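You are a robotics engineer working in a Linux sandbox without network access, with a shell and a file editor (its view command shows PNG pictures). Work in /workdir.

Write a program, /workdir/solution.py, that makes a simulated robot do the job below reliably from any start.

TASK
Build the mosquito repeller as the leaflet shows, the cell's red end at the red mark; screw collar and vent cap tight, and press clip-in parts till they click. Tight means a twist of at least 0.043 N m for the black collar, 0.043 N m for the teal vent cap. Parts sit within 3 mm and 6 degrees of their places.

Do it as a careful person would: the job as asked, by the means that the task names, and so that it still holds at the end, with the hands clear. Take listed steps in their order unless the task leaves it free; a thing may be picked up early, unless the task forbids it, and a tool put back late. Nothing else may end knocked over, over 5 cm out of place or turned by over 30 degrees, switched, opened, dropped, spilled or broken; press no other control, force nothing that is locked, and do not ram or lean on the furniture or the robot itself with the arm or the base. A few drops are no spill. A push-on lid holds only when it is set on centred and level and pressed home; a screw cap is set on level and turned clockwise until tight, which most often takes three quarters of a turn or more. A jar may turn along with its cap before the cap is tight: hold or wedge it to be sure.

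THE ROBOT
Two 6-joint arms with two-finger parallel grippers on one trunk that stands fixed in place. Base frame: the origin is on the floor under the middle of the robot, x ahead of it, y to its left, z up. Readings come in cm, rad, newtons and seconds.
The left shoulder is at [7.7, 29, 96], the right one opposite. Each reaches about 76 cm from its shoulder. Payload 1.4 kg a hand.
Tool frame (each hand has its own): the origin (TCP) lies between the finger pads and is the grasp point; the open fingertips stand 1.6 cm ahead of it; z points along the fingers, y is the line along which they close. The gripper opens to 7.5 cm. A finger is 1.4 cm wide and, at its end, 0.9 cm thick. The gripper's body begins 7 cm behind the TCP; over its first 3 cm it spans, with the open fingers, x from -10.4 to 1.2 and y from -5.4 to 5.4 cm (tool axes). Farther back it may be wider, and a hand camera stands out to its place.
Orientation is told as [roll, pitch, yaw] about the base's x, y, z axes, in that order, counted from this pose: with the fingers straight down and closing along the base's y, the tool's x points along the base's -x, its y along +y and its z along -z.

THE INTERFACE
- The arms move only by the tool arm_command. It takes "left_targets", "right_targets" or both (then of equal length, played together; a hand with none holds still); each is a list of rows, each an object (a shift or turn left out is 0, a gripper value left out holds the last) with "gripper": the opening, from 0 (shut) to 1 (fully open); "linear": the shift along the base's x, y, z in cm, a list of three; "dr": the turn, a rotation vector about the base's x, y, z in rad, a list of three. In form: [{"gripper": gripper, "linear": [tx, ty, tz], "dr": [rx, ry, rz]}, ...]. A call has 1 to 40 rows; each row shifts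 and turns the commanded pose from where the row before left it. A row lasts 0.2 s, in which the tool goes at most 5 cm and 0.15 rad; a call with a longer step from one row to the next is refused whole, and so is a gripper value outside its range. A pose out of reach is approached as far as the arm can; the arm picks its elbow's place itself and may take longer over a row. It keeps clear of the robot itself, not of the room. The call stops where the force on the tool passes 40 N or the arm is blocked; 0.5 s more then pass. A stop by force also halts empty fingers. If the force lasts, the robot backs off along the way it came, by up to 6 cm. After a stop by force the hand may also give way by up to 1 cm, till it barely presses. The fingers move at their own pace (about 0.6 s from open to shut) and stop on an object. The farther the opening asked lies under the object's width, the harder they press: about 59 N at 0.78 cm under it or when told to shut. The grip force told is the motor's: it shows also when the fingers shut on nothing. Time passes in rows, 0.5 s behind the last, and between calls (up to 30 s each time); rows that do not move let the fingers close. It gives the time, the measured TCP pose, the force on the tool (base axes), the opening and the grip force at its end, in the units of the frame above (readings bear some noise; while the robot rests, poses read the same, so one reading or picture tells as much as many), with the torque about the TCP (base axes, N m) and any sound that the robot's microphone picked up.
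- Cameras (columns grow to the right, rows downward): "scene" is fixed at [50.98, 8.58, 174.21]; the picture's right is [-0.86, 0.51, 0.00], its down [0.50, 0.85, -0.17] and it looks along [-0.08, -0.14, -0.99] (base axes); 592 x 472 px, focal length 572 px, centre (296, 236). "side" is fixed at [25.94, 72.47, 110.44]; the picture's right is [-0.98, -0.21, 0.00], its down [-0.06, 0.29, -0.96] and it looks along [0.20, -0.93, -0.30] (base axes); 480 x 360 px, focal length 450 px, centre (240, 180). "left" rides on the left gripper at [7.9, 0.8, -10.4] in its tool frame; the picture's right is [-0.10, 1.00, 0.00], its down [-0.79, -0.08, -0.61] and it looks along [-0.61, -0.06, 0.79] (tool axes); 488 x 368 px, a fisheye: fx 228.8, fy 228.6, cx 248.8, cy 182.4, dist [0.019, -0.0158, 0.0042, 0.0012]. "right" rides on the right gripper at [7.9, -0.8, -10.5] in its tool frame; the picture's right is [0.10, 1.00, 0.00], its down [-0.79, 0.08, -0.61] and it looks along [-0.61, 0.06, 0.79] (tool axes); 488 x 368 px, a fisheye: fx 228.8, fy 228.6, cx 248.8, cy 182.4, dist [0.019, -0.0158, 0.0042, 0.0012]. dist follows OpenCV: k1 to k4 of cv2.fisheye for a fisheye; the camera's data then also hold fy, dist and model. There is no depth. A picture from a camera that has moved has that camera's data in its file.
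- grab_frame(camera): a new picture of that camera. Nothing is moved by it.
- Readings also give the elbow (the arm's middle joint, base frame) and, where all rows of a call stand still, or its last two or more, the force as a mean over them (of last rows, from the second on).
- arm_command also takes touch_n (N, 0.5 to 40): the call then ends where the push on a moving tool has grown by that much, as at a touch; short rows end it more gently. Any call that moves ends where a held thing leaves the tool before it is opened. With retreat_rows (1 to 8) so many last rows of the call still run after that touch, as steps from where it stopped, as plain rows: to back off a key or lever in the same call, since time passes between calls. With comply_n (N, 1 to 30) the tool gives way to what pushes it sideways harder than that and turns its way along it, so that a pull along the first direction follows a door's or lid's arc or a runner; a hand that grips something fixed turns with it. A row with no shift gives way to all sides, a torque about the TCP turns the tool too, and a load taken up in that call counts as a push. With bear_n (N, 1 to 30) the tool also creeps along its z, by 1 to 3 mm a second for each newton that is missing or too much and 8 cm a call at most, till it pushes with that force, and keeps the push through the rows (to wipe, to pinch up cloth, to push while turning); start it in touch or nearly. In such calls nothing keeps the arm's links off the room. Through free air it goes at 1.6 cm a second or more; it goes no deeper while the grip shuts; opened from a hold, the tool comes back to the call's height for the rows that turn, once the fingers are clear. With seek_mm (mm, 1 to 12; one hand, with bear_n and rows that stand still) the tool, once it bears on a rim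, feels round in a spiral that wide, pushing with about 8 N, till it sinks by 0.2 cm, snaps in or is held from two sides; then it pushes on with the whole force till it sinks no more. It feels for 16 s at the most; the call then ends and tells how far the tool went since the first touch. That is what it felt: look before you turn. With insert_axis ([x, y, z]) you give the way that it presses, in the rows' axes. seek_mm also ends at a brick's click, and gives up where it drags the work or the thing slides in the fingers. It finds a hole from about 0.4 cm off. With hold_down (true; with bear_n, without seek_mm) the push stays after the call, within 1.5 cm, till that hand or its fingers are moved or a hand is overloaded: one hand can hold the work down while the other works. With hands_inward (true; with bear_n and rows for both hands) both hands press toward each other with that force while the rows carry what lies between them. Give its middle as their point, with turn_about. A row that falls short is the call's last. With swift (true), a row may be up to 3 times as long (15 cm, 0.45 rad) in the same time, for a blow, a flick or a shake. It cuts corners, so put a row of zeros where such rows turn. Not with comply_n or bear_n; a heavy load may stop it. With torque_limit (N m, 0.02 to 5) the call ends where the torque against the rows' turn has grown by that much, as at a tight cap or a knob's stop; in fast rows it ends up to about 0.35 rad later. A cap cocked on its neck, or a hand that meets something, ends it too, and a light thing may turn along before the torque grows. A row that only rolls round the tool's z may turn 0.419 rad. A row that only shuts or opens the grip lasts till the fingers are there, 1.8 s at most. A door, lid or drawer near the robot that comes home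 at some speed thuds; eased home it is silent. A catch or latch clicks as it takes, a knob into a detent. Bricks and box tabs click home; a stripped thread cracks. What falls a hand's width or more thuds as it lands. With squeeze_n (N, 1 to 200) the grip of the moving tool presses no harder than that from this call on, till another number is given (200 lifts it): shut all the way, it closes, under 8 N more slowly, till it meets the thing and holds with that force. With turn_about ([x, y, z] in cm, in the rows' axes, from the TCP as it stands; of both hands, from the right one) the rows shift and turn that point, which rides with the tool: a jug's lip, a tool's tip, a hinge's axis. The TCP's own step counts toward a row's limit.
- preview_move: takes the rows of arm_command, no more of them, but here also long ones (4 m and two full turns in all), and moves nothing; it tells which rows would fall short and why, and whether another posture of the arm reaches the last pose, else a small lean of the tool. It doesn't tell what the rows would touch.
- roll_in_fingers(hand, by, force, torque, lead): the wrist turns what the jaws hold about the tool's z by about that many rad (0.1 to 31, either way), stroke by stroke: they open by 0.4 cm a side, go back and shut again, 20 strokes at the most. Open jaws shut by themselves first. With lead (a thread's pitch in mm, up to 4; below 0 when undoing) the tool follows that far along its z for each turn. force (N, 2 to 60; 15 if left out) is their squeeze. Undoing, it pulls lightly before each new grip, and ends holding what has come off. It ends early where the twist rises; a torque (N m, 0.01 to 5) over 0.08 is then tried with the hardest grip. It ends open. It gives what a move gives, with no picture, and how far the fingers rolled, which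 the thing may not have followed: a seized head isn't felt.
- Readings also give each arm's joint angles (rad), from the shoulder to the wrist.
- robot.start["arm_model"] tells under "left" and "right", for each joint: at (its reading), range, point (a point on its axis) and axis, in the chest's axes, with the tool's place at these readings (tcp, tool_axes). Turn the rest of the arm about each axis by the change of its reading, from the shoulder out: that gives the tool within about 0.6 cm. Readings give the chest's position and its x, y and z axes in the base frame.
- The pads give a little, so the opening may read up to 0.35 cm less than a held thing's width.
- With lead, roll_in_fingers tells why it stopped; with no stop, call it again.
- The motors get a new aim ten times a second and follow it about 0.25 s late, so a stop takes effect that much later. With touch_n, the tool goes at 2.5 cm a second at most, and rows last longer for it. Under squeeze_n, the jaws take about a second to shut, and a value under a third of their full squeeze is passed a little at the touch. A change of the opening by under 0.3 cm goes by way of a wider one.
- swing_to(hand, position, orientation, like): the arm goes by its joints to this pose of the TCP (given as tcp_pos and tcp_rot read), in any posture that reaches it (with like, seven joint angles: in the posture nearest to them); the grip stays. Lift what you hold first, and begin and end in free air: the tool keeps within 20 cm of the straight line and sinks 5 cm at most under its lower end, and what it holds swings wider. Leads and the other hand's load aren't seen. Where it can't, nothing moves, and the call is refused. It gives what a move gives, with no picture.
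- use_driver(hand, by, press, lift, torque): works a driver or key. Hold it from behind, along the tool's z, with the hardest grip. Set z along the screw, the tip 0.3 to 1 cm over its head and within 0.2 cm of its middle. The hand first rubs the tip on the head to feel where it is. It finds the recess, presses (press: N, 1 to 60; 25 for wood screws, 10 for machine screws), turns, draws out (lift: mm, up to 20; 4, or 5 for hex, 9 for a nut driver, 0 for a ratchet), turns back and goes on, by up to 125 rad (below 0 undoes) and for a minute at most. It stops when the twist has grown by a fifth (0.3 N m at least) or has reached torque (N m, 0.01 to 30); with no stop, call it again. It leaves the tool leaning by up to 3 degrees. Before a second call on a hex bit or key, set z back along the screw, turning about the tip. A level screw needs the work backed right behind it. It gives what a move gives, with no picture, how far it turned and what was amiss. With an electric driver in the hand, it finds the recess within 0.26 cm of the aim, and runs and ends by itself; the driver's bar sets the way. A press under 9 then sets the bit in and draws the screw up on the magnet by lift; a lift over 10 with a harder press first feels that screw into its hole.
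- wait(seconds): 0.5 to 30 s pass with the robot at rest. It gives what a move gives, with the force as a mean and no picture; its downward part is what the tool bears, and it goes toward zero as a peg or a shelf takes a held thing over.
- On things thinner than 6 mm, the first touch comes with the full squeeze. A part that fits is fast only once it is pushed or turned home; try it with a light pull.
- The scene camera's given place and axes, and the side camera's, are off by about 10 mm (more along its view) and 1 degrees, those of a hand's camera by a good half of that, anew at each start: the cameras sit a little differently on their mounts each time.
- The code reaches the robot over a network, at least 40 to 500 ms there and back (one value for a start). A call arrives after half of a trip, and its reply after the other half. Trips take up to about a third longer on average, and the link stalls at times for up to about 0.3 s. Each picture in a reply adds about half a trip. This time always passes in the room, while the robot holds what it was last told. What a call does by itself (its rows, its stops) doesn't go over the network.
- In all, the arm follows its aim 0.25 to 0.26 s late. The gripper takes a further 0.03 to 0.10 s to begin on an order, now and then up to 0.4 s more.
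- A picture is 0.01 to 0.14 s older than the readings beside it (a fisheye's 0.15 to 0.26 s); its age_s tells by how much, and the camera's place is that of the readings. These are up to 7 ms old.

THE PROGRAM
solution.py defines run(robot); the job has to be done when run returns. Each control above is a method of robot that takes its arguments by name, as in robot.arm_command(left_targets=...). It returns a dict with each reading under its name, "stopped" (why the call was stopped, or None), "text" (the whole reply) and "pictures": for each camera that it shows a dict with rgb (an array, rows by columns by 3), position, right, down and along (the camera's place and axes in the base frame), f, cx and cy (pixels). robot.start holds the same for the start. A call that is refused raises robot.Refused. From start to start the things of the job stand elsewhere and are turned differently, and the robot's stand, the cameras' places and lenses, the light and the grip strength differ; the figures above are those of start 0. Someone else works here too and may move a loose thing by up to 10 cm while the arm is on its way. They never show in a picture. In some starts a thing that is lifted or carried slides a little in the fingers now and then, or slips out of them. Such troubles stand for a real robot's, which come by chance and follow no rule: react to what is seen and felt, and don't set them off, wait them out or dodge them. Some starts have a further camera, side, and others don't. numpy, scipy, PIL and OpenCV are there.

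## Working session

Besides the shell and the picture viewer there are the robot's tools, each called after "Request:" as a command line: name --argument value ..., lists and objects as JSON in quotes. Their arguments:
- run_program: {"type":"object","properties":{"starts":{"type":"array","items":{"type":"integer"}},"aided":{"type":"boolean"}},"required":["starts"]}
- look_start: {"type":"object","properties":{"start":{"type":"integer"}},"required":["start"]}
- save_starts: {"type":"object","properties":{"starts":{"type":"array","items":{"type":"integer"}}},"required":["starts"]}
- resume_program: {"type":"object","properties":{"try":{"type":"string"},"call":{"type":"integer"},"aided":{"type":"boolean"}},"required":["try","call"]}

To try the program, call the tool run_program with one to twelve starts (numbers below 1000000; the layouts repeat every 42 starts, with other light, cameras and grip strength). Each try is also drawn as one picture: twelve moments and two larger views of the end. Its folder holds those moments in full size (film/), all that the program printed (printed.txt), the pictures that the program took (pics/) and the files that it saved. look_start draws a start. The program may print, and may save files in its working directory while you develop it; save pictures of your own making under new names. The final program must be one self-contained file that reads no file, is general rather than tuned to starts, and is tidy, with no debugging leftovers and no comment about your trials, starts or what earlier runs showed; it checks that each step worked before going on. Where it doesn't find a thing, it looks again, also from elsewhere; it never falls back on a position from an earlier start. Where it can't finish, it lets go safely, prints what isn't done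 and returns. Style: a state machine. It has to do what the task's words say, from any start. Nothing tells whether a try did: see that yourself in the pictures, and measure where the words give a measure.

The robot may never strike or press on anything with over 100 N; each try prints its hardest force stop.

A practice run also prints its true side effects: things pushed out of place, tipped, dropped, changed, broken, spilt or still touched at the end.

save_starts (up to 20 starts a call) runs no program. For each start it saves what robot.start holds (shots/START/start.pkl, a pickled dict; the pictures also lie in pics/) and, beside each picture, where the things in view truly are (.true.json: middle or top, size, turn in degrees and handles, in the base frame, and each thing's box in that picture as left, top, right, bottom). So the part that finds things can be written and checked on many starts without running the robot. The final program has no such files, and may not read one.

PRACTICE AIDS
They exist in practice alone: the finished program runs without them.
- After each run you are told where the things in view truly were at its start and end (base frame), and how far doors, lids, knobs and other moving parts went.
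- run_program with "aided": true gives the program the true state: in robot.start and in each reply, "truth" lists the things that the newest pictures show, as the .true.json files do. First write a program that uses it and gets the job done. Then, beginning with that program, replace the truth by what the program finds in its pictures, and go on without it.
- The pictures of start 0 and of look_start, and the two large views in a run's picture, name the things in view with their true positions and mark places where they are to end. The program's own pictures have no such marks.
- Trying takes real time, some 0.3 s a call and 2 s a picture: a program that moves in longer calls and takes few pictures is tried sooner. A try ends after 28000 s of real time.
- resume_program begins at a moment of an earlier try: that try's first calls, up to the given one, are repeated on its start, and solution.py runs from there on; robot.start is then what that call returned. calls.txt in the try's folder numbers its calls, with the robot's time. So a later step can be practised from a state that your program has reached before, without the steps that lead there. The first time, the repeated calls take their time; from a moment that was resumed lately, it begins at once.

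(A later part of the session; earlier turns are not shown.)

```bash
cd /workdir && cat src/j_bench.py; cat dev/devrun.py dev/stub.py
```

```text
# ---------------------------------------------------------------- what is where

LYING_STILL = spread(0.15, 0.15, 0.005, 0.001, 0.001, 0.03)
SEATED = spread(0.04, 0.04, 0.03, 0.006, 0.006, 0.01)
SURVEY = {"right": [((-2, -8), 0), ((-1, -20), -0.6), ((-2, -2), 0.5), ((1, -16), 0.4)],
          "left": [((-2, 8), 0), ((-3, 26), 0.3), ((-2, 2), -0.4), ((1, 22), -0.7)]}
FOUND, SURE = 0.4, 0.75


class Bench:
    """The things on the table, as the hands' cameras have seen them. The pad fixes the frame."""

    def __init__(self, robot):
        self.hands = [Hand(robot, name) for name in ("left", "right")]
        self.things, self.lost, self.views = {"trunk": Thing("trunk", np.eye(4))}, {}, []
        views = [hand.view_of(robot.start["pictures"][hand.name]) for hand in self.hands]
        self.place_pad(views + [View(robot.start["pictures"]["scene"])])
        self.lost, self.sought = {name: None for name in PARTS}, set()

    def place_pad(self, views):
        grid = table_grid((25, -35), (65, 20), 1)
        maps = [pad_evidence(view, shifted(np.tile(view.T, (grid.size // 3, 1, 1)), -grid.reshape(-1, 3)), 1.6) for view in views]
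        total = sum(cv2.dilate(m.reshape(grid.shape[:2]), np.ones((5, 5))) for m in maps)
        self.pad = self.things["pad"] = Thing("pad", pose(t=grid.reshape(-1, 3)[cv2.GaussianBlur(total, (0, 0), 1.5).argmax()]))
        self.things["leaflet"] = Thing("leaflet", pose(about(1, -0.94), (12.8, 9.5, 0)), base=self.pad)

    @property
    def scene(self):
        return list(self.things.values())

    def relief(self, *without):
        """The heights to keep above; where a lost part may be, that is its own height."""
        things, blanket = [thing for thing in self.scene if thing.name not in without], 0
        for name, place in self.lost.items():
            height = np.ptp(SHAPES[name].corners[:, 2]) + PAD_TOP
            if place is None:
                blanket = max(blanket, min(height, 9))
            else:
                things.append(Thing("area", pose(t=(*place[:2], TABLE)), shape=Shape(WOOD, 9).drum(13, 0, height)))
        return Relief(things, blanket)

    def use(self, hand):
        """Gets the other hand out of the way."""
        for other in self.hands:
            if other is not hand:
                other.park(self.relief())

    def place(self, found):
        """Notes where a part is; what is fitted to it goes along."""
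        self.lost.pop(found.name, None)
        self.sought.discard(found.name)
        for thing in self.scene:
            if thing.base and thing.base.name == found.name:
                thing.base = found
        self.things[found.name] = found

    def lose(self, name):
        self.lost[name] = self.things.pop(name).middle

    def look(self, hand, name=None):
        """Takes a picture and fits the camera, the held part and the things in view to it.

        Returns the view; the named part gets a rating of how well it was seen.
        """
        view = hand.snap()
        if hand.held:
            hand.check_grip(view)
            view = view.without([Thing(hand.held.name, view.T @ inverse(hand.mount) @ hand.held.T)], 5)
        expected, prior, scene = view.T, view.cov, self.scene
        near = [thing for thing in scene if thing.name in PARTS and norm(thing.middle - view.eye) < 32
                and view.shows(view.project(apply(thing.T, thing.shape.corners))).mean() > 0.2]
        located = hand.locate(view, [self.pad, *near], scene)
        if name in self.things:
            target = self.things[name].base or self.things[name]
            target.cov = target.cov + spread(0.3, 0.3, 0, 0, 0, 0.05)
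            group = [thing for thing in scene if target in (thing, thing.base)]
            start = nudged(target.T, best_nudge(view, group, scene, target.T[:3, 3], target.cov))
            adjust([view], group, [target], scene, FINE[1:], [start])
        if located:
            loose = [thing for thing in scene if thing.name in PARTS and not thing.base and any(thing in (t, t.base) for t in near)]
            for thing in loose:
                thing.cov = LYING_STILL.copy() if thing.level else thing.cov + spread(*[0.1] * 3, *[0.02] * 3)
            start, view.T = view.T, expected
            adjust([view], [self.pad, *near], [view, *loose], scene, (3, 2, 2), [start])
            hand.cal.learn(view.sensitivity, prior, gap(view.T, expected), view.cov + spread(*[0.02] * 3, *[0.001] * 3))
            self.balance(hand, view)
            self.views = [*self.views[-11:], view]
        if name in self.things:
            self.things[name].rating = rating(self.things[name], [view], scene)
        return view

    def measure(self, name, view):
        """A fitted part as the view shows it, and how far that is from its place."""
        home, scene = self.things[name], self.scene
        pivot = lever(home.T[:3, 3] - home.middle)
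        seen = Thing(name, home.T, pivot @ spread(0.04, 0.04, 0.3, 0.04, 0.04, 0.01) @ pivot.T)
        searched = Thing(name, home.T, seen.cov)
        adjust([view], [seen], [seen], scene, FINE[2:])
        adjust([view], [searched], [searched], scene, FINE[2:], [nudged(home.T, best_nudge(view, [home], scene, home.T[:3, 3], seen.cov))])
        seen.rating, searched.rating = (rating(thing, [view], scene) for thing in (seen, searched))
        best = searched if searched.rating > seen.rating + 0.15 else seen
        return best, norm(apply(best.T, home.shape.corners) - apply(home.T, home.shape.corners), axis=1).max()

    def check_around(self, view, point, needed=None):
        """Gives up the places of loose parts near a point that the view does not confirm."""
        strays = {needed} if needed and self.things[needed].rating < FOUND and not self.things[needed].base else set()
        for thing in self.scene:
            if thing.name in PARTS and not thing.base and norm(thing.middle[:2] - point[:2]) < 20:
                shown = view.skin(thing, self.scene)[2].sum()
                if shown > max(40, 0.4 * view.skin(thing, [], masked=False)[2].sum()) and rating(thing, [view], self.scene) < 0.1:
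                    strays.add(thing.name)
        for name in strays:
            self.lose(name)
        if strays:
            self.views = [view]
            raise Trouble("no longer in its place: " + ", ".join(PARTS[name].title for name in strays))

    def balance(self, hand, view):
        """Takes the pad's colour as the camera's grey."""
        uv = view.skin(self.pad, self.scene)[0]
        if len(uv) > 300 and len(hand.whites) < 6:
            hand.whites.append(np.median(view.sample(uv), 0))
            hand.white[:] = np.median(hand.whites, 0)
            for old in self.views:
                old.maps.pop("colours", None)

    def look_at(self, hand, point, distance, **where):
        relief = self.relief()
        T, cost = hand.vantage(point, distance, relief, **where)
        if cost < 100:
            self.use(hand)
            hand.travel(T, relief)
            self.look(hand)

    def nearest_hand(self, point):
        return min(self.hands, key=lambda hand: norm(point - hand.chain.base) + 15 * bool(hand.held))

    def search(self, name, grid):
        """Looks for a part in the recent views and keeps it if it is found."""
        found, foot = [], self.things.get("foot")
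        for platform in (self.pad, foot) if self.views else ():
            if platform is self.pad or foot and name != "foot" and over(foot, grid, -1).any() and not (found and found[0].rating > FOUND):
                found = sorted(found + Search(name, self.views, self.scene, platform).run(grid), key=lambda thing: -thing.rating)
        if found and found[0].rating > FOUND:
            self.place(found[0])
        elif name in self.things:
            self.lose(name)
        return found[0] if found else None

    def survey(self, turn=0.0):
        """Looks over the whole table and searches it for the parts that are lost."""
        self.views, centre = [], self.pad.T[:3, 3]
        for hand in reversed(self.hands):
            for offset, bearing in SURVEY[hand.name]:
                self.look_at(hand, centre + [*offset, 0], 33, bearing=bearing + turn)
        grid, guesses = table_grid(centre[:2] - [16, 34], centre[:2] + [13, 42], 0.4), {}
        for name in [name for name in PARTS if name in self.lost]:
            guesses[name] = self.search(name, grid)
        for name, guess in guesses.items():
            if name in self.lost and guess:
                self.lost[name] = guess.middle

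    def inspect(self, name, point, reach, distance, turn=0.0):
        """Looks at a place from two sides, and searches it for a part."""
        hand = self.nearest_hand(point)
        self.views = []
        for bearing, slant in ((-0.6, 0.45), (0.6, 0.7)):
            self.look_at(hand, point, distance, bearing=bearing + wrap(turn, 1.5), slant=slant)
        return self.search(name, table_grid(point[:2] - reach, point[:2] + reach, 0.3))

    def find_lost(self, turn, needed):
        """Looks for lost parts around where they were, and for those that are needed now all over the table."""
        for name, place in list(self.lost.items()):
            if place is not None and (name in needed or name not in self.sought):
                self.sought.add(name)
                self.inspect(name, place, 13, 27, turn)
        if set(needed) & set(self.lost):
            self.survey(wrap(turn + 0.3, 1.2))
"""dev wrapper: logging, checkpoints, picture records"""
import os,sys
os.environ['OMP_NUM_THREADS']=os.environ['OPENBLAS_NUM_THREADS']='1'
import lib,re,traceback,json
from lib import *
class Rob:
    def __init__(s,r,n=0): s.r=r;s.n=n;s.start=r.start;s.Refused=r.Refused;s.truth={};s.clock=0;s.note(r.start)
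    def note(s,rep):
        s.clock=rep.get('clock',s.clock);s.last=rep
        t=rep.get('truth')
        if t:
            for x in (t['things'] if isinstance(t,dict) else t):
                if x['name'] in SHORT: s.truth[SHORT[x['name']]]=x
    def __getattr__(s,k):
        f=getattr(s.r,k)
        def g(**a):
            rep=f(**a);s.n+=k!='preview_move';s.note(rep);print(s.n,k,{x:y for x,y in a.items() if 'targets' not in x},*[l for l in rep['text'].splitlines() if not re.match('chest|(left|right)_(elbow|joint)|truth',l)],sep=' | ',file=CALLS,flush=True)
            extra=[l for l in rep['text'].splitlines() if re.search('sound|heard|click|thud|crack|short|reach|clear',l,re.I) and 'seek' not in a]
            if extra or rep.get('stopped'): P('   !!',(rep.get('stopped') or '').split('; the comm')[0],*extra)
            return rep
        return g
def P(*a): print(*[f'{x:.2f}' if isinstance(x,(float,np.floating)) else x for x in a],file=LOG,flush=True)
QUIET=False;LIMIT=1500
MM=np.array([10,10,10,57.3,57.3,57.3])
def f1(v): return '['+' '.join('%.1f'%x for x in v)+']'
def record(view,things,tag,at,size):
    im=cv2.hconcat([closeup(view,at,size,240),closeup(view,at,size,240,things)]);cv2.imwrite(f'L{ROB.n:04d}_{tag}.png',im[...,::-1])
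def closeup(v,X,size,n=260,things=()):
    z=unit(X-v.eye);r=unit(np.cross(z,EZ));dn=np.cross(z,r);a,b=np.meshgrid(*[np.linspace(-size,size,n)]*2)
    uv=v.project(X+a[...,None]*r+b[...,None]*dn).astype(np.float32);im=cv2.remap(v.image,uv,None,cv2.INTER_CUBIC)
    im=(255*np.clip(im/np.percentile(im,99.5),0,1)**.8).astype(np.uint8)
    for t in things:
        Q=v.contour(t,things)[0]-v.eye;Q=Q*(norm(X-v.eye)/(Q@z))[:,None]
        for p in Q: cv2.circle(im,tuple(np.round((np.array([p@r,p@dn])/size+1)/2*(n-1)*16).astype(int)),10,(255,0,255),-1,cv2.LINE_AA,4)
    return im
def true_rel(name,ref='foot'):
    t,f=ROB.truth.get(name),ROB.truth.get(ref)
    if not t or not f: return ''
    d=(np.array(t['centre'])-f['centre'])@about(2,np.radians(f['yaw']));return f"TRUE {name} rel {d[0]:.2f} {d[1]:.2f} z{t['foot_top_z'][0]-75:.1f}-{t['foot_top_z'][1]-75:.1f} t{t['tilt']} y{wrap(t['yaw']-f['yaw'],360):.0f}"
_look=Bench.look
_snap=Hand.snap
def snap(hand):
    v=_snap(hand)
    if BENCH is not None:
        keep=BENCH.views;BENCH.views=[]
        Pk(open(f'K{ROB.n:04d}.pkl','wb')).dump((BENCH,hand.name,LOOKING,pack(ROB.last['pictures'][hand.name]),ROB.truth));BENCH.views=keep
    return v
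Hand.snap=snap;BENCH=ROB=None
def replay(f):
    """bench, hand, name, truth; hand.snap gives the recorded picture"""
    b,h,name,pic,tr=Up(open(f,'rb')).load();hand=b.hands[h=='right'];pic=unpack(pic);hand.snap=lambda:hand.view_of(pic);return b,hand,name,tr
def look(b,hand,name=None):
    global BENCH,LOOKING
    BENCH,LOOKING=b,name
    e=hand.tool;t0=b.things[name].T if name in b.things else None;h0=hand.held.T if hand.held else None
    v=_look(b,hand,name);o=[f'  #{ROB.n} look {hand.name[0]}','' if b.views and b.views[-1] is v else 'NOLOC',f1(gap(hand.tool,e)*MM)]
    things=b.scene
    if name in b.things: t=b.things[name];o+=[name,t.rating,f1(gap(t.T,t0)*MM)];at,size=t.middle,min(t.shape.radius,4)+1
    if hand.held:
        o+=['held',hand.held.rating,f1(gap(hand.held.T,h0)*MM)];w=Thing(hand.held.name,v.T@inverse(hand.mount)@hand.held.T);things=things+[w];at,size=w.middle-.5*EZ,w.shape.radius+1
    if name in b.things or hand.held:
        u=copy(v);u.free=hand.view_of(ROB.last['pictures'][hand.name]).free if 'pictures' in ROB.last and ROB.last['pictures'] else v.free;record(u,things,name or 'held',at,size)
    if not QUIET or 'NOLOC' in o: P(*o)
    return v
Bench.look=look
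_search=Bench.search
def search(b,name,grid):
    t=_search(b,name,grid);tr=ROB.truth.get(name);e='';bad=False
    if t and tr and 'pad' in ROB.truth: e=f1((t.middle-b.pad.middle-tr['centre']+ROB.truth['pad']['centre'])*10)+f" tilt {np.degrees(np.arccos(np.clip(t.T[2,2],-1,1))):.0f}/{tr['tilt']} yaw {np.degrees(np.arctan2(t.T[1,0],t.T[0,0])):.0f}/{tr['yaw']}"
    if e: bad=norm(t.middle-b.pad.middle-tr['centre']+ROB.truth['pad']['centre'])>.3 or abs(np.degrees(np.arccos(np.clip(t.T[2,2],-1,1)))-tr['tilt'])>8 or (PARTS[name].turns and abs(wrap(np.degrees(np.arctan2(t.T[1,0],t.T[0,0]))-tr['yaw'],360/PARTS[name].turns))>6 and tr['tilt']<30)
    if not QUIET or not t or t.rating<.5 or bad: P('  search',name,t and t.rating,e)
    return t
Bench.search=search
_measure=Bench.measure
def measure(b,name,view):
    t,e=_measure(b,name,view);P('  seen',name,t.rating,'err',e,f1(gap(t.T,b.things[name].T)*MM));return t,e
Bench.measure=measure
_follow=Arm.follow
def follow(h,path,opening=None,free=True,ease=True):
    _follow(h,path,opening,free,ease)
    if not ease: TW.append('%.2f'%h.twist+'*'*('snap' in h.heard))
Arm.follow=follow;TW=[]
_settle=Arm.settle
def settle(h,T,point=(0,0,0),**k):
    n=ROB.n;r=_settle(h,T,point,**k);ROB.settled=(ROB.n-n,f1(np.r_[apply(T,point)-apply(h.tool,point),gap(T,h.tool)[3:]]*MM));return r
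Arm.settle=settle
lib.print=P;LOG=sys.stdout
class Pk(pickle.Pickler):
    def persistent_id(s,o):
        if isinstance(o,Rob): return 'rob'
        if isinstance(o,Shape): return next((k for k,v in SHAPES.items() if v is o),None)
class Up(pickle.Unpickler):
    def find_class(s,m,n): return (ROB.Refused if ROB else Exception) if n=='Refused' else super().find_class(m,n)
    def persistent_load(s,k): return ROB if k=='rob' else SHAPES[k]
def checkpoint(job,state):
    import gzip
    b=job.bench;keep=b.views;b.views=[]
    try: Pk(open(f'ck{ROB.n:04d}.pkl','wb')).dump((job,state.__name__,ROB.n,ROB.truth))
    except Exception as e: os.remove(f'ck{ROB.n:04d}.pkl')
    b.views=keep
def begin(robot,resume=None):
    global LOG,CALLS,ROB
    LOG=open('log.txt','w');CALLS=open('replies.txt','w');ROB=Rob(robot)
    if resume:
        job,state,ROB.n,ROB.truth=Up(open(resume,'rb')).load();return job,getattr(job,state)
    job=Job(ROB);return job,job.survey
def status(job):
    h=job.leg.hand;o=[]
    if h.held and job.leg.final and hasattr(job,'turn'):
        try: o+=[f1(job.offset()*10),'r%.1f/%.1f'%(job.bench.things[job.part.carrier].rating,h.held.rating)]
        except Exception: pass
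    return o+[true_rel(job.name)[10+len(job.name):]]
def drive(job,state,until=None):
    while state:
        n=state.__name__;o=[]
        if n=='pick': o=[job.name,job.leg.hand.name,'final' if job.leg.final else 'free' if job.leg.goals is None else 'stop',f'tilt={np.degrees(np.arccos(-(squared_up(job.name,job.bench.things[job.name].T)@job.leg.grip)[2,2])):.0f}',job.leg.cost,f't={ROB.clock:.0f}']
        elif n in VERBOSE: o=status(job)
        if n not in('locate','plan','approach','set_down','align','sink','release') or not QUIET: P(f'{n.upper()} #{ROB.n}',*o)
        if TW: P('  twists',*TW);TW.clear()
        checkpoint(job,state)
        if ROB.n>LIMIT: P('LIMIT');return
        if until and until(job,state): return
        try: state=job.step(state) if hasattr(job,'step') else state()
        except Exception: P(traceback.format_exc()[-700:]);return
VERBOSE=('align','insert','sink','press','screw','release','check')
_routine=Arm.routine
def routine(h,c,**a):
    t=ROB.clock;r=_routine(h,c,**a);P('  routine %.0fs'%(ROB.clock-t),*[l[:150] for l in r['text'].splitlines() if not re.match('clock|chest|left|right|truth|stopped|heard',l)]);return r
Arm.routine=routine
import sys
sys.path.insert(0,'/workdir/dev')
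import devrun as D
from devrun import *
D.QUIET=True
def run(robot):
    job,state=begin(robot); drive(job,state)
```

```bash
cd /workdir && cat src/k_job.py
```

```text
# ---------------------------------------------------------------- the job

MOST_TROUBLES, MOST_GRIPS = 8, 12       # for each part
SQUEEZE = 40
TIGHT = 0.043                           # N m
SLIPPING_TWIST = 3.7 * TIGHT            # the fingers slip on a screwed part at about this twist
FINGER_FRICTION = 0.73
SINK_PER_RAD = 0.05


class Job:
    """The state machine. Each state is a method that returns the next state."""

    def __init__(self, robot):
        self.bench, self.refusal = Bench(robot), robot.Refused
        self.todo, self.leg, self.foot_slides = list(STEPS), None, 0
        self.begin_part()

    def begin_part(self):
        self.troubles, self.grips, self.shunned = 0, 0, []
        self.turn, self.ledges, self.pecks = 0, [], 0
        self.engaged = self.tight = False

    def run(self):
        state = self.survey
        while state:
            state = self.step(state)

    def step(self, state):
        try:
            return state()
        except (Trouble, self.refusal, np.linalg.LinAlgError) as trouble:
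            print(trouble)
            self.troubles += 1
            if state == self.finish:
                return None
            return self.recover if self.troubles < MOST_TROUBLES + 4 else self.finish

    @property
    def name(self):
        return self.todo[0]

    @property
    def part(self):
        return PARTS[self.name]

    @property
    def hand(self):
        return self.leg.hand

    @property
    def holding(self):
        return bool(self.leg and self.hand.held)

    @property
    def tip(self):
        """The point of the held part that has to find its way in (tool frame)."""
        return self.hand.held.middle if self.name == "cell" else self.hand.held.T[:3, 3]

    @property
    def clicked(self):
        heard = self.hand.heard
        return max(heard.rfind("snap"), heard.rfind("click")) > heard.rfind("pop")

    @property
    def seat(self):
        return seat_poses(self.name, self.bench.things[self.part.carrier])[self.turn]

    def over_seat(self, height):
        """The tool pose that holds the part this far above its seat."""
        return shifted(self.seat, height * EZ) @ inverse(self.hand.held.T)

    def offset(self):
        return apply(self.hand.tool, self.tip) - apply(self.over_seat(0), self.tip)

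    def widest_opening(self, T, relief):
        openings = np.minimum(self.leg.width + np.array([2.4, 1.6, 1.1, 0.7, 0.5]), Arm.OPEN)
        return next((opening for opening in openings if relief.close_room(T, self.leg.width, opening + 0.3) > 0), openings[-1])

    def goal_costs(self, goals, relief):
        """How badly each of some poses suits the part as it is held."""
        tools = goals @ inverse(self.hand.held.T)
        joints, reach = self.hand.cal.solve(tools)
        reach = np.minimum(reach, self.hand.cal.solve(shifted(tools, 3 * EZ))[1])
        room = relief.close_room(tools, self.leg.width, self.leg.width + 1.0)
        cost = 10 * np.maximum(0.3 - reach, 0) + 100 * (reach < 0.02) + 5 * np.maximum(0.2 - room, 0)
        return cost + 4 * tools[:, 2, 1] ** 2 + 2 * (1 + tools[:, 2, 2]) + 0.3 * np.abs(joints[:, 5])

    def hover(self, T, opening=None, name=None):
        """Goes above a tool pose and makes sure that everything around it is still in its place."""
        relief = self.bench.relief()
        self.bench.use(self.hand)
        self.hand.travel(self.hand.clear_above(T, relief, opening or self.hand.width), relief, opening)
        self.bench.check_around(self.bench.look(self.hand, name), T[:3, 3], name)

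    def withdraw(self, hand):
        hand.slide(hand.clear_above(hand.tool, self.bench.relief(), hand.width))

    def close_on(self, name):
        """Takes the leg's grip on a part and returns the part's pose in the tool frame."""
        bench, hand, leg, thing = self.bench, self.hand, self.leg, self.bench.things[name]
        planned = squared_up(name, thing.T)

        def grasp(back=0.0):
            T = aligned(name, thing.T, planned) @ leg.grip
            return shifted(T, back * unit(EZ - T[2, 1] * T[:3, 1]))

        self.hover(grasp(2), self.widest_opening(grasp(), bench.relief(*{name} - {"foot"})), name)
        self.shunned.append((hand, grasp()))
        if abs(grasp()[2, 1]) > 0.1:
            hand.slide(grasp(2))
        hand.slide(grasp(0.5))
        bench.look(hand, name)
        hand.settle(grasp(), FINGERTIP * EZ, within=0.08, height=0.08, tilt=0.02)
        before = inverse(hand.tool) @ thing.T
        hand.grip(0, squeeze_n=SQUEEZE)
        if not (0.5 * leg.width if leg.goals is None else leg.width - 0.37) < hand.width < leg.width + 0.2:
            raise Trouble(f"the fingers missed the {PARTS[name].title}")
        self.shunned.pop()
        return before

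    # States: finding and picking up.

    def survey(self):
        self.bench.survey()
        return self.locate

    def locate(self):
        bench = self.bench
        if self.troubles >= MOST_TROUBLES or self.grips > MOST_GRIPS:
            return self.put_aside if self.holding else self.finish
        bench.find_lost(0.3 * self.troubles, needed=("foot", self.name))
        for name in ("foot", self.name):
            if name in bench.lost:
                raise Trouble(f"the {PARTS[name].title} is nowhere to be seen")
        if self.holding:
            return self.approach if self.leg.final else self.put_aside
        if "refill" in self.todo and self.foot_slides < 3:
            self.leg = better_place(bench)
            if self.leg:
                return self.slide_foot
        bench.inspect(self.name, bench.things[self.name].middle, 2, 19, 0.3 * self.troubles)
        if self.name in bench.lost:
            raise Trouble(f"the {self.part.title} is not where it was")
        return self.plan

    def slide_foot(self):
        bench, hand, foot = self.bench, self.hand, self.bench.things["foot"]
        self.foot_slides += 1
        shift = self.leg.goals[:3, 3] - foot.T[:3, 3]
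        held = self.close_on("foot")
        hand.slide(shifted(hand.tool, shift), 0.6, free=False)
        hand.relax()
        foot.T = shifted(foot.T, (hand.tool @ held - foot.T)[:3, 3] * [1, 1, 0])
        foot.cov = RESTING
        hand.open_to(hand.opening)
        self.withdraw(hand)
        bench.inspect("foot", foot.middle, 2, 25)
        return self.locate

    def plan(self):
        self.grips += 1
        name, bench, shunned = self.name, self.bench, self.shunned
        self.leg = (Planner(name, bench).first_leg(shunned) or Planner(name, bench, bold=True).first_leg(shunned)
                    or freeing_leg(name, bench, shunned))
        if not self.leg:
            raise Trouble(f"no grip takes the {self.part.title} to its place")
        return self.pick

    def pick(self):
        hand, leg = self.hand, self.leg
        before = self.close_on(self.name)
        hand.take(self.name, before if leg.goals is None else gripped(self.name, before))
        del self.bench.things[self.name]
        hand.slide(shifted(hand.tool, 2 * EZ), 0.6)
        if leg.goals is None:
            return self.put_aside
        return self.approach if leg.final else self.set_down

    def put_aside(self):
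        """Picks free spots for the held part, so that it can be gripped anew. A freed part keeps its attitude."""
        planner, T = Planner(self.name, self.bench), self.hand.tool @ self.hand.held.T
        stops = planner.stops([T[:3, :3]] if self.leg.goals is None else planner.steady_rests(), T[:3, 3])[0]
        stops = stops[norm(stops[:, :2, 3] - T[:2, 3], axis=1) > 3]
        if not len(stops):
            raise Trouble(f"there is no free spot for the {self.part.title}")
        self.leg.goals, self.leg.final = (stops[:, None] @ planner.turns()).reshape(-1, 4, 4), False
        return self.set_down

    def set_down(self):
        bench, hand, relief, shape = self.bench, self.hand, self.bench.relief(), SHAPES[self.name]
        goals, closing = self.leg.goals, hand.held.T[1, :3]
        middles, levels = goals[:, :3] @ [*shape.middle, 1], (goals[:, 2, :3] @ shape.corners.T).min(1) + goals[:, 2, 3]
        tilted = np.array([laid(shape, goals[:, :3, :3] @ rotation(slack * closing), middles, levels) for slack in (0, -SLACK, SLACK)])
        costs = np.array([self.goal_costs(poses, relief) + 0.7 * (k > 0) for k, poses in enumerate(tilted)])
        slack, k = np.unravel_index(costs.argmin(), costs.shape)
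        self.hover(tilted[slack, k] @ inverse(hand.held.T))
        tool = tilted[slack, k] @ inverse(hand.held.T)
        hand.slide(shifted(tool, 0.4 * EZ))
        hand.settle(shifted(tool, 0.15 * EZ), FINGERTIP * EZ, within=0.3, height=0.08, tilt=0.02, tries=3)
        hand.dip(0.35, FINGERTIP * EZ)
        hand.relax()
        drift = (apply(hand.tool, hand.held.middle) - middles[k]) * [1, 1, 0]
        bench.place(Thing(self.name, shifted(goals[k], drift), RESTING, level=True))
        hand.open_to(self.widest_opening(hand.tool, relief))
        self.withdraw(hand)
        return self.locate

    # States: fitting.

    def approach(self):
        seats = seat_poses(self.name, self.bench.things[self.part.carrier])
        self.turn = self.goal_costs(shifted(seats, self.part.spare * EZ), self.bench.relief()).argmin()
        self.hover(self.over_seat(0), name=self.part.carrier)
        self.ledges, self.pecks, self.hand.heard = list(self.part.ledges), 0, ""
        return self.align

    def align(self):
        bench, hand, ledge = self.bench, self.hand, self.ledges[0]
        if self.offset()[2] > ledge + 0.8:
            hand.slide(self.over_seat(ledge + 0.4), 0.6)
        aside = 0.03 * np.sqrt(max(self.pecks - 1, 0)) * about(2, 2.4 * self.pecks)[:, 0]
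        for _ in range(3):
            bench.look(hand, self.part.carrier)
            if hand.settle(shifted(self.over_seat(ledge), aside), self.tip, within=0.035, height=0.07, above=0.15) < 0.12:
                break
        return self.insert

    def insert(self):
        """Dips the part past the next rim. Where it catches, the height of the touch tells how it is really held."""
        bench, hand, part, ledge = self.bench, self.hand, self.part, self.ledges[0]
        self.engaged = part.fixing == SCREW and len(self.ledges) == 1
        hand.dip(part.throat + 0.3, self.tip)
        if not self.clicked:
            hand.push(4, self.tip)
        hand.relax()
        if not self.clicked:
            bench.look(hand, part.carrier)
        if self.engaged:
            return self.screw
        height, inside = self.offset()[2], ledge - part.throat
        if not self.clicked and height > inside:
            hand.correct_depth(np.clip(height, inside + 0.27, ledge - 0.03) - height)
            self.pecks += 1
            if self.pecks % 2 == 0:
                hand.seek(8)
        height = self.offset()[2]
        if self.clicked and height < 0.5:
            return self.release
        if height < inside:
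            self.ledges = [lower for lower in self.ledges[1:] if lower < height + 0.1]
            return self.align if self.ledges else self.sink
        if self.pecks > 5:
            self.leg.final = self.name == "wick" and self.troubles % 3 < 2
            raise Trouble(f"the {part.title} does not find its way in")
        hand.nudge(np.eye(6)[1] * (ledge + 0.2 - height) / hand.slopes(self.tip)[2, 1], free=False)
        return self.align

    def sink(self):
        hand, self.engaged = self.hand, True
        if self.part.fixing == SCREW:
            return self.screw
        if self.offset()[2] > self.part.spare + 0.4:
            hand.slide(self.over_seat(self.part.spare + 0.2), 0.4, free=False)
        hand.push(4, self.tip)
        return self.press if self.part.fixing == CLIP else self.release

    def press(self):
        for force in (8, 14, 20, 27):
            if not self.clicked:
                self.hand.push(force, self.tip)
        return self.release

    def turned(self, angle, height):
        """The tool pose after a clockwise turn about the seat's axis."""
        R, axis = about(2, -angle), self.seat[:3, 3]
        return pose(R, axis - R @ axis) @ self.over_seat(height)

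    def stroke_ends(self):
        """How far the hand can turn back and on about the seat's axis."""
        angles = np.arange(-40, 41) / 10
        tools = self.turned(angles, 0.1)
        room = self.bench.relief().close_room(tools, self.leg.width, self.leg.width + 1.0, tight=True)
        blocked = angles[(self.hand.cal.solve(tools)[1] < 0.07) | (room < min(room[40], 0) - 0.1)]
        first, last = blocked[blocked < 0].max(initial=-4) + 0.1, blocked[blocked > 0].min(initial=4) - 0.1
        if last - first < 0.4:
            raise Trouble(f"there is no room to turn the {self.part.title}")
        return first, last

    def screw(self):
        """Turns the part stroke by stroke, with a grip so light that the fingers slip once it is well past tight."""
        hand, width = self.hand, self.leg.width

        def arc(start, end, height, **options):
            angles = np.linspace(start, end, int(abs(end - start) / 0.12) + 2)[1:]
            heights = np.maximum(height - SINK_PER_RAD * np.maximum(angles - start, 0), 0)
            hand.follow([hand.cal.joints_for(self.turned(*at)) for at in zip(angles, heights)], **options)

        first, last = self.stroke_ends()
        angle, height, total = 0.0, np.clip(self.offset()[2] - 0.15, 0, self.part.ledges[-1]), 0.0
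        idle, strained, shut = [], 0.0, False
        while strained < (1.5 if self.clicked else 4) and total < 25:
            if last - angle < 0.35:
                hand.relax()
                hand.grip(width + 0.9)
                arc(angle, first, height)
                hand.settle(self.turned(first, height), hand.held.middle, within=0.08, tries=2)
                angle, shut = first, False
            if not shut:
                hand.grip(0, squeeze_n=100 * SLIPPING_TWIST / (FINGER_FRICTION * width))
                shut = True
                if abs(hand.width - width) > 0.3:
                    raise Trouble(f"the {self.part.title} is not between the fingers")
            step = (last - angle) / np.ceil((last - angle) / 1.2)
            arc(angle, angle + step, height, free=False, ease=False)
            angle, height, total = angle + step, max(height - SINK_PER_RAD * step, 0), total + step
            if hand.twist > np.median([hand.IDLE_TWIST, *idle]) + 1.3 * TIGHT:
                strained += step
            else:
                strained = max(strained - 0.5 * step, 0.0)
                idle += [hand.twist] * (not self.clicked)
        self.tight = total < 25
        return self.release

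    def release(self):
        bench, hand = self.bench, self.hand
        hand.relax()
        carrier, self.engaged = bench.things[self.part.carrier], False
        base, opening = carrier.base or carrier, self.widest_opening(hand.tool, bench.relief())
        bench.place(Thing(self.name, inverse(base.T) @ self.seat, base=base))
        hand.open_to(opening)
        self.withdraw(hand)
        return self.check

    def check(self):
        """A part is home if it clicked, or if it needs no click and is seen in its place."""
        bench, part = self.bench, self.part
        seen, error = bench.measure(self.name, bench.look(self.hand, self.name))
        in_place = seen.rating > FOUND and error < 0.3
        if {LOOSE: in_place, CLIP: self.clicked, SCREW: self.tight and (self.clicked or in_place)}[part.fixing]:
            self.todo.pop(0)
            self.begin_part()
            return self.locate if self.todo else self.finish
        print(f"the {part.title} is not home yet")
        self.troubles += 1
        if self.troubles >= MOST_TROUBLES:
            return self.finish
        if part.fixing == SCREW and error < 1.5:
            return self.grip_again
        bench.place(seen)
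        if seen.rating > FOUND:
            return self.plan
        bench.lose(self.name)
        return self.locate

    def grip_again(self):
        """Goes back to a part that sits on its thread, where it must not be lifted."""
        hand, heard = self.hand, self.hand.heard
        hand.take(self.name, hand.taken)
        hand.heard, self.engaged = heard, True
        hand.travel(self.over_seat(0.3), self.bench.relief())
        del self.bench.things[self.name]
        return self.screw

    # States: when something went wrong, and at the end.

    def recover(self):
        for hand in self.bench.hands:
            if hand.held and hand.emptied and not self.engaged:
                self.bench.lost[self.name], hand.held = apply(hand.tool, hand.held.middle), None
            if hand.held and (self.engaged or self.leg.final and self.clicked and self.offset()[2] < 0.5):
                return self.release
            if not hand.held and hand.width < hand.opening - 0.3:
                hand.open_to(hand.opening)
            self.withdraw(hand)
        fitted = self.bench.things.get(self.name)
        return self.check if fitted and fitted.base else self.locate

    def finish(self):
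        if self.todo:
            print("Not done:", ", ".join(PARTS[name].title for name in self.todo))
        relief = self.bench.relief()
        if self.holding:
            hand = self.hand
            hand.slide(shifted(hand.tool, -max(relief.wide_room(hand.tool, hand.width, hand.load_points) - 0.2, 0) * EZ))
            hand.open_to(self.leg.width + 1)
        for hand in self.bench.hands:
            hand.park(relief)


def run(robot):
    Job(robot).run()
```

```bash
cd /workdir && export OMP_NUM_THREADS=1 && cat dev/t25.py && python3 dev/t25.py 023 2>&1 | cut -c1-170 | head -90
```

```text
"""estimate vs truth at insert checkpoints"""
import sys;sys.path.insert(0,'/workdir/dev')
from devrun import *
import devrun as D
rows={}
for f in sorted(glob.glob(f'/workdir/runs/{sys.argv[1]}*/ck*.pkl')):
    job,state,n,tr=Up(open(f,'rb')).load()
    if state!='insert' or job.name not in tr or 'foot' not in tr: continue
    h=job.hand;T=h.tool@h.held.T;foot=job.bench.things['foot']
    est=apply(T,h.held.shape.middle)-foot.middle;true=np.array(tr[job.name]['centre'])-tr['foot']['centre']
    true[2]=(true[2]+np.mean(tr[job.name]['foot_top_z'])-76.6)/2
    e=est-true;x=unit(h.tool[:3,0]*[1,1,0]);y=np.cross(x,EZ)
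    away=unit((h.tool[:3,3]-h.chain.base)*[1,1,0])
    rows.setdefault(job.name,[]).append(f"{f.split('start')[1][:2].strip('/')}{h.name[0]}#{n} p{job.pecks} {e@x*10:.1f} {e@y*10:.1f} {e[2]*10:.1f} t{tr[job.name]['tilt']} yaw{np.degrees(np.arctan2(-x@np.cross(EZ,away),-x@away)):.0f}" if job.pecks<2 else None)
for k,v in rows.items(): print(k,'|'.join(x for x in v if x))
cell 1l#90 p0 1.2 1.0 -0.4 t90 yaw40|1l#195 p0 -1.0 0.1 -1.1 t91 yaw40|1l#225 p1 3.6 0.2 -0.2 t85 yaw40|1l#384 p0 -1.2 0.1 -2.1 t90 yaw40|1l#397 p1 1.8 1.2 1.7 t90 yaw40|
cover 19r#197 p0 -1.3 -0.3 -2.4 t1 yaw-102|19r#218 p1 -1.0 -0.9 -2.2 t1 yaw-102|25l#284 p0 -1.2 -0.2 -1.8 t1 yaw6|25l#300 p1 -0.9 -0.1 -1.8 t1 yaw6|3l#229 p0 -1.9 0.0 -2.
lens 19r#280 p0 1.2 0.3 -0.4 t0 yaw-6|25l#460 p0 -0.5 -2.5 -2.6 t9 yaw-65|25l#490 p1 0.1 0.2 -0.0 t9 yaw-65|3l#389 p0 -0.3 0.6 -0.5 t10 yaw33|3l#401 p1 1.2 -0.1 1.6 t10 y
button 19l#318 p0 -0.3 -0.8 -1.3 t0 yaw-53|25l#529 p0 -1.4 0.2 -2.5 t2 yaw-56|25l#626 p0 -1.1 -0.2 -0.9 t6 yaw-55|3l#739 p0 -0.0 -0.6 -0.8 t6 yaw27|3l#757 p1 1.3 0.7 0.5 
refill 19l#391 p0 0.1 -0.4 -0.7 t1 yaw-17|25l#681 p0 -1.4 -0.9 -0.6 t1 yaw-1|36l#472 p0 -1.0 0.8 0.3 t0 yaw23|9l#549 p0 -1.1 -0.0 -0.1 t1 yaw-108|9l#562 p1 0.9 -0.8 0.6 t
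holder 19l#437 p0 0.9 -0.4 0.2 t1 yaw-0|25l#723 p0 -0.7 -0.4 0.1 t1 yaw-50|36l#510 p0 -1.0 1.5 -1.1 t1 yaw-5|9l#614 p0 0.2 -0.1 0.2 t1 yaw9|9l#628 p1 0.3 1.1 -0.3 t1 yaw9
collar 19l#504 p0 0.3 -0.0 -0.5 t1 yaw19|19l#525 p0 -0.6 0.3 -0.7 t0 yaw19|25l#794 p0 -0.8 -0.7 -0.5 t1 yaw-35|25l#809 p0 -1.1 0.4 -0.8 t1 yaw-35|36l#556 p0 -2.1 0.7 -1.3
wick 19l#627 p0 -2.3 0.1 -0.8 t0 yaw-4|19l#642 p1 -1.5 -0.2 -1.3 t0 yaw-4|36r#676 p0 -1.5 -0.7 0.4 t0 yaw115|36r#706 p1 -0.1 0.4 0.7 t0 yaw115|9l#840 p0 -2.3 0.4 -0.8 t1 
shell 19l#742 p0 1.0 -1.0 0.6 t0 yaw-17|19l#755 p0 0.5 0.1 0.3 t0 yaw-17|36l#758 p0 0.0 0.0 -0.8 t1 yaw112|36l#773 p0 0.4 -0.0 -1.0 t1 yaw112|9l#1084 p0 0.3 0.2 0.5 t1 ya
ring 36l#820 p0 0.5 -0.6 0.5 t0 yaw67|36l#841 p0 0.3 -0.4 0.4 t0 yaw68|36l#892 p0 2.4 -0.4 3.3 t1 yaw-68|36l#913 p0 2.3 1.5 2.2 t1 yaw-68|36l#935 p1 -1.7 0.3 -2.4 t0 yaw-
cap 9l#1419 p0 1.5 0.7 0.4 t2 yaw1
```

```bash
cd /workdir && ls runs | tail -20 && cat dev/lib.py && cut -c1-150 runs/023_start1/log.txt | head -120
```

```text
019_start20
019_start36
019_start41
020_start20
020_start36
021_start20
021_start36
022_start36
023_start1
023_start19
023_start25
023_start3
023_start36
023_start9
024_start0
024_start12
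024_start13
024_start16
024_start21
024_start7
import glob,pickle,os,sys,time
def source(skip=()): return ''.join(open(f).read() for f in sorted(glob.glob('/workdir/src/*.py')) if os.path.basename(f)[0] not in skip)
open("/tmp/_joined.py","w").write(source());exec(compile(source(),"/tmp/_joined.py","exec"))
np.set_printoptions(precision=2,suppress=True,linewidth=190)
NAMES=dict(foot='weighted heater foot',cell='green heater cell',refill='amber refill',wick='beige wick',cover='teal cell cover',holder='white wick holder',collar='black collar',shell='white heater shell',ring='brown heating ring',cap='teal vent cap',button='orange button cap',lens='green lamp lens',pad='grey parts pad')
SHORT={v:k for k,v in NAMES.items()}
def start_of(s): return pickle.load(open(f'/workdir/shots/{s}/start.pkl','rb'))
def truth_of(s):
    import json
    return {SHORT[t['name']]:t for f in glob.glob(f'/workdir/shots/{s%42}/pics/*.true.json') for t in json.load(open(f))['things'] if t['name'] in SHORT}
def pack(p): return {**p,'rgb':cv2.imencode('.png',p['rgb'])[1]}
def unpack(p): return {**p,'rgb':cv2.imdecode(p['rgb'],1)}
def stream(f):
    with open(f,'rb') as h:
        while True:
            try: yield pickle.load(h)
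            except EOFError: return
def tile(ims,cols):
    h=max(i.shape[0] for i in ims);w=max(i.shape[1] for i in ims)
    M=np.zeros((h*((len(ims)+cols-1)//cols),w*cols,3),np.uint8)
    for k,i in enumerate(ims): M[k//cols*h:k//cols*h+i.shape[0],k%cols*w:k%cols*w+i.shape[1]]=i
    return M
def save(f,im): cv2.imwrite('/workdir/v/'+f,im[...,::-1])
def draw(v,things,z=1,scene=None,at=None,size=None,gain=1,dots=True):
    im=np.clip(v.image*gain*(.6+.4*v.free[...,None]),0,255).astype(np.uint8);o=np.zeros(2)
    if at is not None: o=np.array(at)-size/2/z
    im=cv2.warpAffine(im,np.array([[z,0,-o[0]*z],[0,z,-o[1]*z]],float),(size,size) if size else (int(im.shape[1]*z),int(im.shape[0]*z)),flags=cv2.INTER_CUBIC)
    for t in things if dots else ():
        for u in v.contour(t,things if scene is None else scene)[1]: cv2.circle(im,tuple(np.round((u-o)*z*16).astype(int)),10,(255,0,255),-1,cv2.LINE_AA,4)
    return im
class Fake:
    def __init__(s,st): s.start=st
SURVEY #0
PICK #33 cell right stop tilt=1 5.34 t=82
PICK #59 cell left final tilt=0 1.81 t=136
INSERT #90 [0.8 -0.4 10.3] r1.2/0.7 2.08 -0.16 z2.4-4.5 t90 y0
CHECK #99 2.19 0.12 z1.3-3.5 t90 y0
  seen cell 1.01 err 0.38 [-0.5 -0.0 -1.6 -2.0 4.2 -0.1]
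the heater cell is not home yet
PICK #101 cell left free tilt=nan 0.29 t=217
PUT_ASIDE #116
PICK #132 cell left stop tilt=50 9.62 t=277
PICK #161 cell left final tilt=0 1.85 t=342
INSERT #195 [1.1 -0.4 10.8] r1.2/0.8 2.15 0.03 z2.5-4.7 t91 y0
INSERT #225 [3.9 -1.0 11.5] r1.1/0.6 2.00 -0.66 z2.2-4.9 t85 y-1
  routine 20s the left tool went since the first touch: [-0.09, 0.01, -0.22]
INSERT #250 [1.0 -0.6 11.0] r1.3/1.1 2.12 -0.06 z2.5-4.7 t90 y1
INSERT #269 [0.8 -0.1 10.1] r1.3/1.0 2.21 -0.10 z2.4-4.6 t90 y0
  routine 20s the left tool went since the first touch: [0.01, 0.03, 0.0]
INSERT #297 [0.4 -0.2 10.1] r1.3/1.1 2.15 0.03 z2.3-4.5 t90 y0
INSERT #321 [1.2 -0.3 10.2] r1.3/1.0 2.08 -0.16 z2.1-4.5 t92 y1
  routine 20s the left tool went since the first touch: [0.02, 0.04, 0.01]
the heater cell does not find its way in
RECOVER #328
PUT_ASIDE #330
PICK #347 cell left final tilt=0 2.13 t=741
INSERT #384 [1.4 -0.3 10.8] r1.2/0.8 2.15 0.03 z2.6-4.8 t90 y0
INSERT #397 [1.1 -0.5 10.7] r1.2/0.6 2.05 -0.25 z2.2-4.4 t90 y0
  routine 20s the left tool went since the first touch: [-0.09, 0.02, -0.32]
CHECK #408 2.08 -0.16 z1.3-4.4 t98 y1
  seen cell 0.59 err 0.32 [-0.7 0.1 0.7 -0.8 2.0 0.2]
the heater cell is not home yet
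PICK #410 cell left free tilt=nan 0.18 t=872
PUT_ASIDE #425
PICK #443 cell left free tilt=0 0.07 t=939
PUT_ASIDE #457
PICK #475 cell right free tilt=nan 0.07 t=1006
PUT_ASIDE #486
PICK #502 cell left free tilt=nan 0.07 t=1063
PUT_ASIDE #513
PICK #529 cell left final tilt=0 1.64 t=1127
INSERT #556 [1.0 -0.3 10.5] r1.2/0.8 2.12 -0.06 z2.4-4.7 t91 y0
CHECK #565 2.19 0.12 z1.5-3.3 t90 y0
  seen cell 1.05 err 0.36 [-0.4 -0.0 -1.6 -1.9 4.1 -0.1]
the heater cell is not home yet
PICK #567 cell left free tilt=nan 0.29 t=1201
PUT_ASIDE #581
PICK #598 cell left stop tilt=25 8.15 t=1264
   !! stopped in row 1 (left hand): the held thing left the tool
the left arm did not get through: stopped in row 1 (left hand): the held thing left the tool; the commanded pose is now the measured one
RECOVER #612
FINISH #615
Not done: heater cell, cell cover, lamp lens, button cap, refill, wick holder, collar, wick, heater shell, heating ring, vent cap
```

```bash
cd /workdir && grep -h -B1 -A2 "twists" runs/023_*/log.txt runs/022*/log.txt | cut -c1-220 | head -60; grep -l torque_limit runs/*/replies.txt runs/*/calls.txt 2>/dev/null | head; grep -rh "torque" runs/*/log.txt runs/*/printed.txt | cut -c1-200 | sort | uniq -c | sort -rn | head
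```

```text
SCREW #530 [-0.4 -0.1 5.8] r0.6/0.8 -3.54 -0.02 z6.9-9.1 t0 y-91
  twists 0.09 0.06 0.05 0.09 0.09 0.04 0.07 0.14 0.09 0.08 0.07 0.13 0.11 0.20 0.12 0.15 0.14 0.20
CHECK #574 -2.61 0.30 z6.3-9.1 t12 y-90
  seen collar -0.06 err 0.11 [0.2 0.0 0.8 0.7 0.4 -0.0]
--
SCREW #814 [0.8 0.0 11.6] r0.8/0.8 -3.63 -0.07 z7.5-9.8 t1 y165
  twists 0.11 -0.01 0.07 0.04 0.08 0.06 0.06 0.05 0.04 0.06 0.08 0.06 0.03 0.10 0.19 0.20 0.21 0.18
CHECK #859 -3.63 -0.07 z6.3-8.5 t0 y85
  seen collar 0.94 err 0.15 [0.4 0.6 1.1 0.2 0.6 -0.0]
--
SCREW #589 [-0.1 0.6 11.0] r0.4/0.8 -3.62 0.08 z7.4-9.7 t1 y-94
  twists 0.07 0.08 0.06 0.07 0.08 0.06 0.06 0.05 0.07 0.06 0.08 0.07 0.05 0.12 0.27 0.15 0.22 0.23
CHECK #635 -3.51 -0.07 z6.3-8.5 t0 y145
  seen collar 1.05 err 0.06 [0.3 0.1 0.1 -0.9 -0.2 0.1]
--
SCREW #726 [0.3 0.5 5.9] r0.7/0.8 -3.58 -0.00 z6.9-9.1 t1 y91
  twists 0.05 0.06 0.06 0.10 0.06 0.06 0.07 0.02 0.10 0.05 0.04 0.10 0.11 0.24 0.22 0.10 0.08 0.19 0.22 0.10 0.12 0.22 0.22
CHECK #787 -3.58 0.04 z6.3-8.5 t0 y89
  seen collar 1.18 err 0.17 [-0.3 -0.2 1.3 0.7 -0.3 0.1]
--
RECOVER #1455
  twists 0.06 0.04 0.11 0.08 0.05 0.08 0.07 0.06 0.12 0.13 0.19
CHECK #1458 -3.55 0.03 z9.3-11.7 t0 y8
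  #1460 look l NOLOC [0.1 -0.0 0.0 -0.0 -0.0 0.0] cap 1.06 [-3.5 2.8 0.0 0.1 -0.0 -13.4]
--
RECOVER #1486
  twists 0.16
CHECK #1489 -3.56 -0.01 z9.3-11.8 t0 y11
  #1491 look l NOLOC [0.0 0.0 0.1 -0.0 -0.0 -0.0] cap 0.86 [-1.3 -0.5 0.0 -0.0 -0.1 -5.0]
runs/022_start36/replies.txt
      1 right_ft_torque: [0.03, 0.11, 0.11]
      1 right_ft_torque: [0.02, 0.11, 0.06]
      1 right_ft_torque: [-0.06, 0.09, 0.08]
      1 left_ft_torque: [0.0, 0.02, 0.0]
      1 left_ft_torque: [-0.02, 0.01, -0.04]
      1 left_ft_torque: [-0.01, -0.02, 0.02]
      1 dict_keys(['stopped', 'text', 'clock', 'left_tcp_pos', 'left_tcp_rot', 'left_ft_force', 'left_ft_torque', 'left_gripper_width', 'left_grasp_force', 'left_joint angles', 'left_elbow', 'right_tcp_pos', 
      1 chest axes: [[1.0, 0.0, 0.0], [0.0, 1.0, 0.0], [0.0, 0.0, 1.0]] {'stopped': None, 'clock': 2.1, 'left_tcp_pos': [30.09, 14.1, 97.3], 'left_tcp_rot': [-0.01, -0.002, -0.014], 'left_ft_force': [0.5, 0.2
```

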